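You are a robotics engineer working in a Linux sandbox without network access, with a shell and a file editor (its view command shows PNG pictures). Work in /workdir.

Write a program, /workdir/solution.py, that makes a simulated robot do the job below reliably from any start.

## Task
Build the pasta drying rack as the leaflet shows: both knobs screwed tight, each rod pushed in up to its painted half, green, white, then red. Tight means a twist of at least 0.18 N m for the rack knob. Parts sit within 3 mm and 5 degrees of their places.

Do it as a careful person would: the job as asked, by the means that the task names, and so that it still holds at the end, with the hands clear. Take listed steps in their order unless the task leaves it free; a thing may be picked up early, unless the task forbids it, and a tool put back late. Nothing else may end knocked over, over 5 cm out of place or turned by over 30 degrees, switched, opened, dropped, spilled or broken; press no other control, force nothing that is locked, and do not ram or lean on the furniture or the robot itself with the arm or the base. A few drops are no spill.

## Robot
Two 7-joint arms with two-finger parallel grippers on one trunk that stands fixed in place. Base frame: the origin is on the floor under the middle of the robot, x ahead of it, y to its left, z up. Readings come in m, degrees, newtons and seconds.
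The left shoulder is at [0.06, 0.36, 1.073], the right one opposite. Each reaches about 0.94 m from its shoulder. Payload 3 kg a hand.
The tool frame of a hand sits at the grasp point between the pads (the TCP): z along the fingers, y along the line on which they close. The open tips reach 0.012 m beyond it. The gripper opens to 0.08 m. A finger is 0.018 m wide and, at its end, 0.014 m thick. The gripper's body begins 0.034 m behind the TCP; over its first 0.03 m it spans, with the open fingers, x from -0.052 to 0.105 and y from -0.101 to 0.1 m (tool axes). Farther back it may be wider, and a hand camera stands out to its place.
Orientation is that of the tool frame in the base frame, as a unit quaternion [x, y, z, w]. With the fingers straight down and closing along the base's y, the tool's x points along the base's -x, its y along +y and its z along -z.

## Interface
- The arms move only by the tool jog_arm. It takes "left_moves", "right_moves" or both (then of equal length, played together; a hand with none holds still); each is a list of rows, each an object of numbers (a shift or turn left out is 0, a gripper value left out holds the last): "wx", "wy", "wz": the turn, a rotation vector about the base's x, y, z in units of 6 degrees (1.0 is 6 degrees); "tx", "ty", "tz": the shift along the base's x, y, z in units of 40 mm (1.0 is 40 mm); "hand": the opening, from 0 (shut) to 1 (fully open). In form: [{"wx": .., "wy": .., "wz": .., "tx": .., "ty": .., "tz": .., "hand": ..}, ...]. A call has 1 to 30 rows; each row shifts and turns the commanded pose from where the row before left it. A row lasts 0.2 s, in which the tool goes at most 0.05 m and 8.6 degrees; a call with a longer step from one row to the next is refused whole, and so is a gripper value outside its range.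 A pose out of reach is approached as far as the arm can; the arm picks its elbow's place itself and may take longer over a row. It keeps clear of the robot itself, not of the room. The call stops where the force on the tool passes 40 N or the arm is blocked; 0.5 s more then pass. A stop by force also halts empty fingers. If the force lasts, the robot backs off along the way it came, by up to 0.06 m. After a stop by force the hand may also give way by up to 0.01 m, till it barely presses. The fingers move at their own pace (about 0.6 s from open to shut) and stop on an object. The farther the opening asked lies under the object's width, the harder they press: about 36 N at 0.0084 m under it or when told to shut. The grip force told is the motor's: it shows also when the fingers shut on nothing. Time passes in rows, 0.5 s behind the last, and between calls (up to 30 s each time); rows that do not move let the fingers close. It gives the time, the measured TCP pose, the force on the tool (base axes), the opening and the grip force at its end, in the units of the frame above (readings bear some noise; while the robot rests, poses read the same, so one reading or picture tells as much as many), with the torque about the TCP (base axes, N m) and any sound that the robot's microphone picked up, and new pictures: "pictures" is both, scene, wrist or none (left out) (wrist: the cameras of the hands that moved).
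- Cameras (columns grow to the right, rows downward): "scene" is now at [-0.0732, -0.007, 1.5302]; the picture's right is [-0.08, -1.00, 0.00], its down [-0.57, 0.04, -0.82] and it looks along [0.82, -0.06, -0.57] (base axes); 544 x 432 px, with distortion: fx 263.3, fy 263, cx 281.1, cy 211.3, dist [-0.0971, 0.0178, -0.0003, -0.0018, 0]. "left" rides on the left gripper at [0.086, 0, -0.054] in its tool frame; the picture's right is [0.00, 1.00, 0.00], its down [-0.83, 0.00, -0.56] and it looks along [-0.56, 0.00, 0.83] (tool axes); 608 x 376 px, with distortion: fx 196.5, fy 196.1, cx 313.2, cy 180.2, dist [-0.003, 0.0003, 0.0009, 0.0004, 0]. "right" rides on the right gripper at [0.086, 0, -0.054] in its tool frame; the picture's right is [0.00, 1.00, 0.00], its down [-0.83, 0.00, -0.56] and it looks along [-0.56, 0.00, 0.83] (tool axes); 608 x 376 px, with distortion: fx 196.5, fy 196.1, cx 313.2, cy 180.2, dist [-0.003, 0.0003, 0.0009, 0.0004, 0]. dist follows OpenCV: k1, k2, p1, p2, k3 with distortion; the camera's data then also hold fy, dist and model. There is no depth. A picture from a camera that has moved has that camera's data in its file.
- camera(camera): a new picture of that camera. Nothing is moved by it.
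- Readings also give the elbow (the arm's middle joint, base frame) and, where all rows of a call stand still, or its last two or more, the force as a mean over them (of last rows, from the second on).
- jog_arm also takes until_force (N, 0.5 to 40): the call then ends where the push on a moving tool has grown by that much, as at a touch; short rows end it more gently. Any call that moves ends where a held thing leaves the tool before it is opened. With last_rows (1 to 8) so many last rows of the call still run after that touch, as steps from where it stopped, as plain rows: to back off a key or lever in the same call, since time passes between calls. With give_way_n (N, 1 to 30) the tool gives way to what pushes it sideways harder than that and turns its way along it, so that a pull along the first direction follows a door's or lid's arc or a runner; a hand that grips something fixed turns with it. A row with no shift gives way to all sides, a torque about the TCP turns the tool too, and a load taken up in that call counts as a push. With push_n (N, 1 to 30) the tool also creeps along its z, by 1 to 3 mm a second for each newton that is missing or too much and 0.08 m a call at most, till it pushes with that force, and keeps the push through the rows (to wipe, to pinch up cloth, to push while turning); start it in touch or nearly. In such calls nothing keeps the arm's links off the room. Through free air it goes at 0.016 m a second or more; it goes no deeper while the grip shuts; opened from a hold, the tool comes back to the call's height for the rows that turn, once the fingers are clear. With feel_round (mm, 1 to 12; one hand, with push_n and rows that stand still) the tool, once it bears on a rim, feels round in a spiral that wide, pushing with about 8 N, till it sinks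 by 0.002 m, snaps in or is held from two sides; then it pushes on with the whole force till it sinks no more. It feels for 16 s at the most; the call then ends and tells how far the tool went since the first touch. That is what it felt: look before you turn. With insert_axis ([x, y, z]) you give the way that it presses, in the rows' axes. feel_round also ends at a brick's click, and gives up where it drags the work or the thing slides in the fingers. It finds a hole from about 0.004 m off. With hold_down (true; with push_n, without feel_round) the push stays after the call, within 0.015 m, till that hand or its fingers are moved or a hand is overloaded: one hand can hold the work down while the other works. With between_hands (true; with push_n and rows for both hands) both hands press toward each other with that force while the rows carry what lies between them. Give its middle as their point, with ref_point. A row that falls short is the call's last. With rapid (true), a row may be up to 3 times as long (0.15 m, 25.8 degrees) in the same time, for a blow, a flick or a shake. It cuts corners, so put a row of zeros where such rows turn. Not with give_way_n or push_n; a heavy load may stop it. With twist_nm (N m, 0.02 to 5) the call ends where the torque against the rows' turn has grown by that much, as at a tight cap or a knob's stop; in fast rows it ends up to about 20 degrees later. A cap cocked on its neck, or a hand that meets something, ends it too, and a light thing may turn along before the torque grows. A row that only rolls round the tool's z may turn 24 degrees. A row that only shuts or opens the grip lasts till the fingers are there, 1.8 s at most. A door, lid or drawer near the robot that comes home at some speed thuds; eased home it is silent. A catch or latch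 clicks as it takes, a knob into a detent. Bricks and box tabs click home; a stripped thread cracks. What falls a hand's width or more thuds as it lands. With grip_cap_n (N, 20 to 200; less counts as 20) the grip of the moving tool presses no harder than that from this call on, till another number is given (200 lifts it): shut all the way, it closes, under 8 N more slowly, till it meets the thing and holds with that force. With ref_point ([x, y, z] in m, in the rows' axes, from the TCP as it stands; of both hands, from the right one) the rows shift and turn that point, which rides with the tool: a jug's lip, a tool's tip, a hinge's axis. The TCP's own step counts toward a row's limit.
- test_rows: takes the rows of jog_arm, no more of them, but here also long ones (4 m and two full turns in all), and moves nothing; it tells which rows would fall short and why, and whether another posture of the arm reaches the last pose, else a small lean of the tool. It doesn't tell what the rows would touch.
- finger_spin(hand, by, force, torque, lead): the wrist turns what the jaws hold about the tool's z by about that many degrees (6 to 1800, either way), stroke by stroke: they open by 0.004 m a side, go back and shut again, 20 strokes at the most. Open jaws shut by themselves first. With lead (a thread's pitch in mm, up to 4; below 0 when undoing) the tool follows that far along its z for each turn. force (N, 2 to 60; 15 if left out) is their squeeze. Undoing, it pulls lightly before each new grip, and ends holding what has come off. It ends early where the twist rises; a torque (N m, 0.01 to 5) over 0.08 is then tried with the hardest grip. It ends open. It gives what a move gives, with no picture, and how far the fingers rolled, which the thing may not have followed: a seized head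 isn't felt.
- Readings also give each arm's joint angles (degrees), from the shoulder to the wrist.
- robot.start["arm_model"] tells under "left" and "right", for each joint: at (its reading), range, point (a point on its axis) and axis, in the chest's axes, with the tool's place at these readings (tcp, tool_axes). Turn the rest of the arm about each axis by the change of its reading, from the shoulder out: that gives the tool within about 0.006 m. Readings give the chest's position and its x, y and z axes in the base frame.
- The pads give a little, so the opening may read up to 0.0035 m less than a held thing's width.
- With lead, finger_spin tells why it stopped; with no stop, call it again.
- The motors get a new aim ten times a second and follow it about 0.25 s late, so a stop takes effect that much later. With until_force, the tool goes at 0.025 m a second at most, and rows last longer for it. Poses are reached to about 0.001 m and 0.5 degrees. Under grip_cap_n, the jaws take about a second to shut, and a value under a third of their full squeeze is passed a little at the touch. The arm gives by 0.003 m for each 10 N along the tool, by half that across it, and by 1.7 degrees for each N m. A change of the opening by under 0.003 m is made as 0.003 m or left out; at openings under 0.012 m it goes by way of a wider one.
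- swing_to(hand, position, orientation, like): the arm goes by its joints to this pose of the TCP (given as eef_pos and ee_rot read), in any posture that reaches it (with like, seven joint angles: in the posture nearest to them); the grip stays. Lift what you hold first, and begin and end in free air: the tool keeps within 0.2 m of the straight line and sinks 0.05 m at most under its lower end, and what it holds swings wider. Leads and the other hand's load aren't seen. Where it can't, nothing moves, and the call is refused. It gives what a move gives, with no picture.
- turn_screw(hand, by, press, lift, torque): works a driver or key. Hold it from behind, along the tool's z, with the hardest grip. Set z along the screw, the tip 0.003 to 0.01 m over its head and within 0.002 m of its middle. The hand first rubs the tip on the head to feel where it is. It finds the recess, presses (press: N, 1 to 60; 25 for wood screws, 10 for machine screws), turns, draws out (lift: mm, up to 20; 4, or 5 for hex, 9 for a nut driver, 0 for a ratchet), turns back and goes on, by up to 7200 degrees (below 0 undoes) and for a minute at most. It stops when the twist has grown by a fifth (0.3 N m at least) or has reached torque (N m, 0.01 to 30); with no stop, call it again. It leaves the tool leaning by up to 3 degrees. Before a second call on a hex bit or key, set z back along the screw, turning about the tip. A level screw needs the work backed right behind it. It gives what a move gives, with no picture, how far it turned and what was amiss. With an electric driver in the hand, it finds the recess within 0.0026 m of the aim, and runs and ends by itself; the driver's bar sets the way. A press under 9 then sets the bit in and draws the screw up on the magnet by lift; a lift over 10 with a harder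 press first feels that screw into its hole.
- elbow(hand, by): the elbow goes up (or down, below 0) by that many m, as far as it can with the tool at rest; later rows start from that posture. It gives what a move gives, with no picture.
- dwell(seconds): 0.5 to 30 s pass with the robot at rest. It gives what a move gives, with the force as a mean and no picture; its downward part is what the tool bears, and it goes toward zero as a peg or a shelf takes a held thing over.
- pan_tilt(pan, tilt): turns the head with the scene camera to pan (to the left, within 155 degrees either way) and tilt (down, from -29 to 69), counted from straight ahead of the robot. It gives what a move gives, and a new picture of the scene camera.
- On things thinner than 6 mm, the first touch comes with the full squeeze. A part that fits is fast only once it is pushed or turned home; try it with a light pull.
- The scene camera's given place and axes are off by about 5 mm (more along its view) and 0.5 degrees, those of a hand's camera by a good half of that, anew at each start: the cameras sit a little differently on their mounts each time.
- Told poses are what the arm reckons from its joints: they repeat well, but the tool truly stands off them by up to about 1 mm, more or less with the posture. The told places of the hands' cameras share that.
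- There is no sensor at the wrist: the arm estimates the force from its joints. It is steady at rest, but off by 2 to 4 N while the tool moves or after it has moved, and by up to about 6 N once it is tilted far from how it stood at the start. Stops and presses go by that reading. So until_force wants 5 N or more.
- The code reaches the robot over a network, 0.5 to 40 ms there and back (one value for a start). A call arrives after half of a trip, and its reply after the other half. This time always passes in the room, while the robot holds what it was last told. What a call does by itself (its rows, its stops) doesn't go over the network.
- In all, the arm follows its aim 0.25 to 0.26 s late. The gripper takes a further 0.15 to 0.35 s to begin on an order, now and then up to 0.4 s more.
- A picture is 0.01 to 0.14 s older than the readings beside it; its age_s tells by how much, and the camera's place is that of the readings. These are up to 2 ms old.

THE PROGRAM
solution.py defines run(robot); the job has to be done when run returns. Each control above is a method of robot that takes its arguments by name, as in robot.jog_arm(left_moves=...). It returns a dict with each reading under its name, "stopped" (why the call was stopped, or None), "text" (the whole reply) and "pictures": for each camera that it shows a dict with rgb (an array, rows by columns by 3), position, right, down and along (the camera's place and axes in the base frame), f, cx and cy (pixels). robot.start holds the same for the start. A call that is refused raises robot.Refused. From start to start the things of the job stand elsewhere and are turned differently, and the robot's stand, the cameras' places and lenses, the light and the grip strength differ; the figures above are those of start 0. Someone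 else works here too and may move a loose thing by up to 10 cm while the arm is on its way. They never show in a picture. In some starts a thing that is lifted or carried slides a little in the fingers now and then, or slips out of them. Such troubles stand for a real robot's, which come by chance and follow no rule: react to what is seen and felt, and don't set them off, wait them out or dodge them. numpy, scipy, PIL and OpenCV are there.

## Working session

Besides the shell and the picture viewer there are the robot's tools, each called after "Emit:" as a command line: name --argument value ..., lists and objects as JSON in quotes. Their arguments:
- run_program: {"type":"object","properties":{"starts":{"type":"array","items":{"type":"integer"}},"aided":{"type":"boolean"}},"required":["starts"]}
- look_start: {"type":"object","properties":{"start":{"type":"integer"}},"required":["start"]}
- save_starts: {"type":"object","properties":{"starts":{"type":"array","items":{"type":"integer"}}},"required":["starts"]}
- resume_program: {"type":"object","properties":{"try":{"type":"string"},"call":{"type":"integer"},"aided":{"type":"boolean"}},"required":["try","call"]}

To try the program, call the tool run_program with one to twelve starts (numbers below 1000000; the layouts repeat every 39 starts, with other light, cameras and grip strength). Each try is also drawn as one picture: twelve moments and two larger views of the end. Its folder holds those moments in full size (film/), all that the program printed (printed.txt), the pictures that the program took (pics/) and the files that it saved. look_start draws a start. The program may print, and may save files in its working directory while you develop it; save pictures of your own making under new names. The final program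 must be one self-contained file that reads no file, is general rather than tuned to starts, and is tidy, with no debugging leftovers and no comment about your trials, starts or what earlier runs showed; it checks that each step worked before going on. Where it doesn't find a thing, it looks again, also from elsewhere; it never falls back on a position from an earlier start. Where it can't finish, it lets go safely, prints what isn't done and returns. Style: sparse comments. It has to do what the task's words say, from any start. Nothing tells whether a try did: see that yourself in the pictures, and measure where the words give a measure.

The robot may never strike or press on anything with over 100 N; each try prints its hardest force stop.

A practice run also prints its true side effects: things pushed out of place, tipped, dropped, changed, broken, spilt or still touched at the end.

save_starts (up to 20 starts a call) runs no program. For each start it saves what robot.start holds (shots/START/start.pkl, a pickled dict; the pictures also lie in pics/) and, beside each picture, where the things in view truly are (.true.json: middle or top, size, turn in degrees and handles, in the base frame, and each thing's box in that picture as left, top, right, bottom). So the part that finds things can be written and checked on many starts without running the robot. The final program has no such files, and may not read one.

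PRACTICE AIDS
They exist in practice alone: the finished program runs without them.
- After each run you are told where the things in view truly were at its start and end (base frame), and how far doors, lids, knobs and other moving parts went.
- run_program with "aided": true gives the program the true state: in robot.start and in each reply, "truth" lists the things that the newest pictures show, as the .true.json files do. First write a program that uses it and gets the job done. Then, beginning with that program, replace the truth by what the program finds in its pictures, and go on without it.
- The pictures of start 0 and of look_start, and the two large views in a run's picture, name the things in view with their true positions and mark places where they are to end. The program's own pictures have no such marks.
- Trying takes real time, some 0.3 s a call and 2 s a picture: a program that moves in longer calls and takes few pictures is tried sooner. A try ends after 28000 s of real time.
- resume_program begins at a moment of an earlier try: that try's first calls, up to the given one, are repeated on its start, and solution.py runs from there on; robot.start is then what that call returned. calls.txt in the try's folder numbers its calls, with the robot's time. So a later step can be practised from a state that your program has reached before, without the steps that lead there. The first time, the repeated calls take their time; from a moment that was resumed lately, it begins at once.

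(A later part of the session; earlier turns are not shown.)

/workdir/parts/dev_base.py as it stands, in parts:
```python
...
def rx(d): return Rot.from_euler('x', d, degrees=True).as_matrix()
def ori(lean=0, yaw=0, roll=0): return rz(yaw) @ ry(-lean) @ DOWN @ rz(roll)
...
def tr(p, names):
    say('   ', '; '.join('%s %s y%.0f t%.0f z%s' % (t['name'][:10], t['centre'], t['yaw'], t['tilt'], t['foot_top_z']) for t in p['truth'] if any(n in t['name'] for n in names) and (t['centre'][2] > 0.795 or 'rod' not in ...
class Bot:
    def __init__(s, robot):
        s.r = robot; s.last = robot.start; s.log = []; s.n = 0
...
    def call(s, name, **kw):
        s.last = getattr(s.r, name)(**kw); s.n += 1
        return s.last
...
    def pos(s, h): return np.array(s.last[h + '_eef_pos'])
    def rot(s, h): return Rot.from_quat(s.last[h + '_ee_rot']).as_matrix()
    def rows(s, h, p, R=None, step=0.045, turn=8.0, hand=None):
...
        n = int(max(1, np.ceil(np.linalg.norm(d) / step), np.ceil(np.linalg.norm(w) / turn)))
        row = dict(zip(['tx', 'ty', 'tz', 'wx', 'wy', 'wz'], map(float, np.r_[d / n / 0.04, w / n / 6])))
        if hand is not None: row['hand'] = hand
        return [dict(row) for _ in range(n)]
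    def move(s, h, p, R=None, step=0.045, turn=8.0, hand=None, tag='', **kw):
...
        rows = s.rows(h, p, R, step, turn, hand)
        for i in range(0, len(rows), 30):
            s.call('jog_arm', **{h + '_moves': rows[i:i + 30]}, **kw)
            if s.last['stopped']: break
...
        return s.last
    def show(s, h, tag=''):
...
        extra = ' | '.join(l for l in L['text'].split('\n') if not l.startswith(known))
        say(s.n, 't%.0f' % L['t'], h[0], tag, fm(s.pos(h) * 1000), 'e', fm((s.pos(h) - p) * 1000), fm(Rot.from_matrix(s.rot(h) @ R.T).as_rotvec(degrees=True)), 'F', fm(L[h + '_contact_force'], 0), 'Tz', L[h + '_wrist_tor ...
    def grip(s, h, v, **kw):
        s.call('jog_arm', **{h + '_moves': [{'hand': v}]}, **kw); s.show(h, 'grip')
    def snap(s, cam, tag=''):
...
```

```bash
cd /workdir
python3 - <<'E'
s=open('/workdir/parts/dev_base.py').read()
i=s.index('class Bot')
s=s[:i]+'''def say(*a):
    with open('log.txt', 'a') as f: print(*a, file=f)
def fm(v, k=1): return '[' + ' '.join(('%.' + str(k) + 'f') % x for x in v) + ']'
def tr(p, names):
    say('   ', '; '.join('%s %s y%.0f t%.0f z%s' % (t['name'][:10], t['centre'], t['yaw'], t['tilt'], t['foot_top_z']) for t in p['truth'] if any(n in t['name'] for n in names) and (t['centre'][2] > 0.795 or 'rod' not in t['name'])))
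class Bot:
    def __init__(s, robot):
        s.r = robot; s.last = robot.start; s.log = []; s.n = 0
        if 'left_eef_pos' not in s.last: s.call('dwell', seconds=0.5)
        s.cmd = {h: (s.pos(h), s.rot(h)) for h in ('left', 'right')}
    def call(s, name, **kw):
        s.last = getattr(s.r, name)(**kw); s.n += 1
        return s.last
    def sync(s, h): s.cmd[h] = (s.pos(h), s.rot(h))
    def pos(s, h): return np.array(s.last[h + '_eef_pos'])
    def rot(s, h): return Rot.from_quat(s.last[h + '_ee_rot']).as_matrix()
    def rows(s, h, p, R=None, step=0.045, turn=8.0, hand=None):
        d = np.array(p) - s.cmd[h][0]
        w = np.zeros(3) if R is None else Rot.from_matrix(R @ s.cmd[h][1].T).as_rotvec(degrees=True)
        n = int(max(1, np.ceil(np.linalg.norm(d) / step), np.ceil(np.linalg.norm(w) / turn)))
        row = dict(zip(['tx', 'ty', 'tz', 'wx', 'wy', 'wz'], map(float, np.r_[d / n / 0.04, w / n / 6])))
        if hand is not None: row['hand'] = hand
        return [dict(row) for _ in range(n)]
    def move(s, h, p, R=None, step=0.045, turn=8.0, hand=None, tag='', **kw):
        R = s.cmd[h][1] if R is None else R
        rows = s.rows(h, p, R, step, turn, hand)
        for i in range(0, len(rows), 30):
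            s.call('jog_arm', **{h + '_moves': rows[i:i + 30]}, **kw)
            if s.last['stopped']: break
        s.cmd[h] = (np.array(p, float), R)
        s.show(h, tag)
        if s.last['stopped'] or 'out of reach' in s.last['text']: s.sync(h)
        return s.last
    def show(s, h, tag=''):
        L = s.last; p, R = s.cmd[h]
        known = ('t:', 'left_', 'right_', 'chest', 'head', 'left joints allow', 'right joints allow')
        extra = ' | '.join(l for l in L['text'].split('\\n') if not l.startswith(known))
        say(s.n, 't%.0f' % L['t'], h[0], tag, fm(s.pos(h) * 1000), 'e', fm((s.pos(h) - p) * 1000), fm(Rot.from_matrix(s.rot(h) @ R.T).as_rotvec(degrees=True)), 'F', fm(L[h + '_contact_force'], 0), 'Tz', L[h + '_wrist_torque'][2], 'o%.1f' % (L[h + '_opening'] * 1000), 'q', fm(L[h + '_joint angles'], 0), extra)
    def grip(s, h, v, **kw):
        s.call('jog_arm', **{h + '_moves': [{'hand': v}]}, **kw); s.show(h, 'grip')
    def snap(s, cam, tag=''):
        st = s.last
        out = s.r.camera(camera=cam); s.n += 1
        p = dict(out['pictures'][cam]); p['cam'] = cam; p['tag'] = tag
        p['state'] = {k: v for k, v in st.items() if k not in ('pictures', 'arm_model')}
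        p['truth'] = out.get('truth')
        s.log.append(p)
        pickle.dump(s.log, open('snaps.pkl', 'wb'))
        return p
'''
open('/workdir/parts/dev_base.py','w').write(s)
E
cat > pr.sh <<'E'
#!/bin/bash
d=${1:-$(ls -d /workdir/runs/* | tail -1)}
echo $d; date; cut -c1-${W:-500} $d/log.txt
E
cat > parts/ex3.py <<'E'
def run(robot):
    b = Bot(robot); h = 'left'
    # rail, tool leaning sideways
    R = rx(-40) @ ori(0, -90)
    g = np.array([0.682, 0.033 + 0.0175, 0.799])
    b.move(h, [0.68, 0.12, 1.05], ori(0))
    R = rx(-35) @ ori(0, 90)
    b.move(h, g + [0, 0.0, 0.15], ori(0, 90))
    b.move(h, g + [0, 0.0, 0.06], R, hand=0.6)
    b.snap(h)
    b.move(h, g, R, step=0.02)
    b.grip(h, 0)
    b.move(h, g + [0, 0, 0.23], R)
    tr(b.snap(h), ['rack rail'])
    s = np.array([0.82, g[1], 0.974])
    b.move(h, s + [0, 0, 0.056], R)
    b.move(h, s + [0, 0, 0.045], R)
    tr(b.snap(h), ['rack rail', 'rack post'])
    b.move(h, s + [0, 0, -0.01], R, step=0.003, until_force=6)
    tr(b.snap(h), ['rack rail', 'rack post'])
    b.grip(h, 0.7)
    b.move(h, s + [-0.02, 0.02, 0.07], R)
    tr(b.snap(h), ['rack rail', 'rack post'])
    b.move(h, [0.62, 0.2, 1.06], ori(0, 0))
    k = np.array([0.66, 0.298, 0.809])
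    b.move(h, k + [0, 0, 0.06], ori(0), hand=0.7)
    b.snap(h)
    b.move(h, k, step=0.02)
    b.grip(h, 0)
    b.move(h, k + [0, 0, 0.22])
    tr(b.snap(h), ['knob'])
    b.move(h, [0.82, 0.173, 1.03])
    tr(b.snap(h), ['knob'])
    b.move(h, [0.82, 0.173, 0.995], step=0.002, until_force=6)
    tr(b.snap(h), ['knob'])
    for i in range(2):
        b.call('finger_spin', hand=h, by=360, lead=1.0, torque=0.25); b.show(h)
        tr(b.snap(h), ['knob'])
    h = 'right'
    b.move(h, [0.70, -0.05, 0.85], ori(0), hand=0)
    for i in range(4): b.move(h, [0.70 + 0.0002 * i, -0.05, 0.85])
    b.move(h, [0.733, -0.05, 0.85])
    b.move(h, [0.733, -0.05, 0.782], until_force=8)
    b.move(h, [0.76, -0.05, 0.782], step=0.002, until_force=20)
    tr(b.snap(h), ['base', 'board'])
    b.move(h, [0.733, -0.05, 0.782])
    b.move(h, [0.70, -0.05, 0.85])
E
cat parts/dev_base.py parts/ex3.py > solution.py; tail -3 runs/005_start0/calls.txt | cut -c1-200
```

```text
54 54.2 s jog_arm
55 55.2 s jog_arm
56 55.3 s camera
```

Emit:
resume_program --try "runs/005_start0" --call 55 --aided true

```text
start 0: the program ran to its end; ended at 109 s after 42 calls; force stops 0; side effects: rack post1 is still touched; picture: runs/006_start0/film.png
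truly, at the start (base frame, m): rack post middle [0.739, 0.298, 0.89], turned -90.0 degrees; rack post middle [0.811, 0.298, 0.89], turned -90.0 degrees; rack rail middle [0.682, 0.033, 0.797], turned -90.0 degrees; green drying rod middle [0.715, -0.21, 0.79], turned -91.0 degrees; green drying rod middle [0.712, -0.352, 0.79], turned -91.0 degrees; white drying rod middle [0.715, -0.174, 0.79], turned -91.0 degrees; white drying rod middle [0.714, -0.282, 0.79], turned -91.0 degrees; white drying rod middle [0.712, -0.39, 0.79], turned -91.0 degrees; red drying rod middle [0.714, -0.246, 0.79], turned -91.0 degrees; red drying rod middle [0.713, -0.318, 0.79], turned -91.0 degrees; rack knob middle [0.66, 0.378, 0.807], turned -90.0 degrees; rack knob middle [0.66, 0.298, 0.807], turned -90.0 degrees; rail board middle [0.682, 0.033, 0.771], turned -90.0 degrees; pasta rack base middle [0.82, 0.033, 0.779], turned -90.0 degrees; post board middle [0.735, 0.353, 0.783], turned -90.0 degrees; rod board middle [0.714, -0.281, 0.774], turned -91.0 degrees
truly, at the end (base frame, m): rack post middle [0.841, -0.104, 0.881], turned -87.0 degrees; rack post middle [0.824, 0.175, 0.881], turned -87.0 degrees; rack rail middle [0.833, 0.036, 0.973], turned -87.0 degrees; green drying rod middle [0.715, -0.21, 0.79], turned -91.0 degrees; green drying rod middle [0.712, -0.352, 0.79], turned -91.0 degrees; white drying rod middle [0.715, -0.174, 0.79], turned -91.0 degrees; white drying rod middle [0.714, -0.282, 0.79], turned -91.0 degrees; white drying rod middle [0.712, -0.39, 0.79], turned -91.0 degrees; red drying rod middle [0.714, -0.246, 0.79], turned -91.0 degrees; red drying rod middle [0.713, -0.318, 0.79], turned -91.0 degrees; rack knob middle [0.66, 0.378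, 0.807], turned -90.0 degrees; rack knob middle [0.662, 0.296, 0.807], turned -85.0 degrees; rail board middle [0.682, 0.033, 0.771], turned -90.0 degrees; pasta rack base middle [0.833, 0.036, 0.779], turned -87.0 degrees; rod board middle [0.714, -0.281, 0.774], turned -91.0 degrees; pasta rack leaflet middle [1.045, 0.033, 0.893], turned -90.0 degrees
```

```bash
cd /workdir; ./pr.sh
```

```text
/workdir/runs/006_start0
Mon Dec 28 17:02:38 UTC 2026
1 t57 l  [679.9 119.5 1049.6] e [-0.1 -0.5 -0.4] [-0.1 -0.1 -0.2] F [1 -1 -1] Tz 0.1 o80.0 q [5 22 20 92 -8 66 26] 
2 t60 l  [682.7 50.5 948.4] e [0.7 0.0 -0.6] [0.0 0.0 -0.1] F [1 -1 0] Tz 0.22 o80.0 q [22 33 5 90 -3 57 118] 
3 t62 l  [683.1 51.2 858.5] e [1.1 0.7 -0.5] [-0.2 0.0 0.3] F [2 -1 -0] Tz -0.11 o48.0 q [-3 42 28 102 29 32 84] 
5 t63 l  [683.0 50.7 803.8] e [1.0 0.2 4.8] [0.7 -0.3 0.4] F [1 -1 11] Tz -0.05 o48.0 q [-1 48 27 100 29 28 81] 
6 t65 l grip [682.9 50.8 803.5] e [0.9 0.3 4.5] [1.0 -0.3 0.3] F [2 -2 12] Tz -0.23 o26.0 q [-1 48 26 100 29 28 82] 
7 t66 l  [682.4 51.2 1028.0] e [0.4 0.7 -1.0] [0.1 -0.0 -0.2] F [2 -1 -3] Tz -0.08 o26.0 q [-3 25 27 100 29 48 92] 
    rack rail [0.682, 0.034, 1.021] y-90 t1 z[1.003, 1.039]
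9 t68 l  [820.8 49.9 1029.0] e [0.8 -0.6 -1.0] [0.1 -0.2 -0.0] F [1 -2 -2] Tz -0.13 o26.0 q [5 56 22 49 16 68 101] 
10 t69 l  [820.2 50.3 1018.7] e [0.2 -0.2 -0.3] [0.0 -0.3 -0.0] F [1 -2 -1] Tz 0.05 o26.0 q [5 56 22 50 17 67 100] 
    rack post [0.82, -0.107, 0.881] y-90 t0 z[0.767, 0.996]; rack post [0.82, 0.173, 0.881] y-90 t0 z[0.767, 0.996]; rack rail [0.82, 0.033, 1.012] y-90 t1 z[0.994, 1.03]
12 t72 l  [820.1 50.5 980.2] e [0.1 0.0 16.2] [0.9 -0.2 0.1] F [1 -2 1] Tz -0.07 o26.0 q [5 57 22 53 17 63 99] stopped in row 16 (left hand): the force on the tool changed by as much as was asked; the commanded pose now lies on the row's line, as far along as the tool got
    rack post [0.82, -0.107, 0.881] y-90 t0 z[0.767, 0.996]; rack post [0.82, 0.173, 0.882] y-90 t0 z[0.767, 0.996]; rack rail [0.82, 0.033, 0.973] y-90 t0 z[0.958, 0.989]
14 t74 l grip [820.2 51.2 980.8] e [0.1 0.7 0.6] [-0.8 0.1 0.1] F [1 -2 3] Tz -0.01 o56.1 q [4 57 22 54 17 63 98] 
15 t75 l  [799.7 70.7 1043.7] e [-0.3 0.2 -0.3] [-1.0 0.1 0.1] F [1 -2 1] Tz -0.1 o56.1 q [1 47 23 63 20 64 98] 
    rack post [0.82, -0.107, 0.882] y-90 t0 z[0.767, 0.996]; rack post [0.82, 0.173, 0.882] y-90 t0 z[0.767, 0.996]; rack rail [0.82, 0.033, 0.973] y-90 t0 z[0.958, 0.988]
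17 t78 l  [619.9 200.4 1059.9] e [-0.1 0.4 -0.1] [0.3 1.1 0.1] F [1 -2 -0] Tz -0.05 o56.1 q [-10 8 27 111 -4 63 19] 
18 t80 l  [659.7 297.5 868.7] e [-0.3 -0.5 -0.3] [0.2 1.1 0.1] F [1 -1 0] Tz 0.06 o56.1 q [-15 28 21 114 -15 42 16] 
20 t81 l  [660.2 297.3 808.8] e [0.2 -0.7 -0.2] [0.3 1.1 0.2] F [-0 -0 1] Tz 0.02 o56.1 q [-12 35 18 114 -18 36 18] 
21 t82 l grip [660.2 297.5 808.5] e [0.2 -0.5 -0.5] [0.3 1.1 0.1] F [0 -0 0] Tz 0.0 o31.9 q [-12 35 18 114 -18 36 18] 
22 t84 l  [660.1 297.8 987.6] e [0.1 -0.2 -41.4] [0.3 1.3 0.2] F [0 -1 -1] Tz 0.24 o0.0 q [-16 16 23 111 -8 56 11] stopped in row 5 (left hand): the held thing left the tool; the commanded pose is now the measured one
    rack knob [0.66, 0.378, 0.807] y-90 t0 z[0.794, 0.821]; rack knob [0.662, 0.296, 0.807] y-85 t0 z[0.794, 0.821]
24 t86 l  [820.0 172.6 1029.8] e [0.0 -0.4 -0.2] [-0.0 -0.1 -0.1] F [1 -2 0] Tz 0.04 o0.0 q [8 60 19 31 -16 91 18] 
    rack knob [0.66, 0.378, 0.807] y-90 t0 z[0.794, 0.821]; rack knob [0.662, 0.296, 0.807] y-85 t0 z[0.794, 0.821]
26 t90 l  [820.0 172.2 1008.4] e [0.0 -0.8 13.4] [-0.0 -0.1 -0.1] F [0 -0 0] Tz 0.1 o0.0 q [6 57 19 40 -16 85 18] stopped in row 16 (left hand): the force on the tool changed by as much as was asked; the commanded pose now lies on the row's line, as far along as the tool got
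    rack knob [0.66, 0.378, 0.807] y-90 t0 z[0.794, 0.821]; rack knob [0.662, 0.296, 0.807] y-85 t0 z[0.794, 0.821]
28 t92 l  [820.0 172.2 1008.4] e [0.0 0.0 0.0] [0.0 0.0 0.0] F [0 -0 0] Tz 0.11 o0.0 q [6 58 19 40 -16 85 18] fingers rolled: 0.0 | strokes: 0 | stopped: the jaws are shut, and hold nothing
    rack knob [0.66, 0.378, 0.807] y-90 t0 z[0.794, 0.821]; rack knob [0.662, 0.296, 0.807] y-85 t0 z[0.794, 0.821]
30 t94 l  [820.0 172.2 1008.4] e [0.0 0.0 0.0] [0.0 0.0 0.0] F [0 -0 0] Tz 0.11 o0.0 q [6 58 19 40 -16 85 18] fingers rolled: 0.0 | strokes: 0 | stopped: the jaws are shut, and hold nothing
    rack knob [0.66, 0.378, 0.807] y-90 t0 z[0.794, 0.821]; rack knob [0.662, 0.296, 0.807] y-85 t0 z[0.794, 0.821]
32 t97 r  [699.7 -50.0 849.6] e [-0.3 0.0 -0.4] [0.0 0.2 -0.1] F [-2 -2 1] Tz -0.02 o0.0 q [17 44 11 87 -10 50 31] 
33 t97 r  [699.9 -50.7 849.9] e [-0.1 -0.7 -0.1] [0.0 0.1 -0.1] F [-2 -1 1] Tz -0.03 o0.0 q [17 44 11 87 -10 50 31] 
34 t98 r  [699.9 -50.7 849.9] e [-0.3 -0.7 -0.1] [0.0 0.1 -0.1] F [-2 -1 1] Tz -0.03 o0.0 q [17 44 11 87 -10 50 31] 
35 t99 r  [699.9 -50.7 849.9] e [-0.5 -0.7 -0.1] [0.0 0.1 -0.1] F [-2 -1 1] Tz -0.04 o0.0 q [17 44 11 87 -10 50 31] 
36 t100 r  [700.8 -50.7 849.8] e [0.2 -0.7 -0.2] [0.0 0.2 -0.1] F [-2 -1 1] Tz -0.11 o0.0 q [17 44 11 86 -10 50 31] 
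37 t100 r  [732.8 -50.6 850.9] e [-0.2 -0.6 0.9] [0.0 0.3 -0.1] F [-3 -1 1] Tz -0.09 o0.0 q [17 50 11 76 -10 55 30] 
38 t104 r  [733.1 -50.9 781.9] e [0.1 -0.9 -0.1] [0.0 0.2 -0.1] F [-1 -2 3] Tz -0.02 o0.0 q [18 57 10 74 -10 50 30] 
39 t107 r  [758.5 -50.5 782.6] e [-1.5 -0.5 0.6] [0.0 0.2 0.0] F [-6 -2 2] Tz 0.0 o0.0 q [18 62 9 64 -10 55 28] 
    rail board [0.682, 0.033, 0.771] y-90 t0 z[0.76, 0.782]; pasta rack [0.833, 0.036, 0.779] y-87 t0 z[0.76, 0.798]
41 t108 r  [732.4 -50.7 781.3] e [-0.6 -0.7 -0.7] [0.0 0.0 -0.1] F [0 -2 2] Tz -0.1 o0.0 q [18 57 9 75 -10 49 30] 
42 t109 r  [699.2 -51.0 849.7] e [-0.8 -1.0 -0.3] [0.0 0.1 -0.1] F [-1 -2 0] Tz -0.02 o0.0 q [17 44 10 87 -9 50 31] 
```

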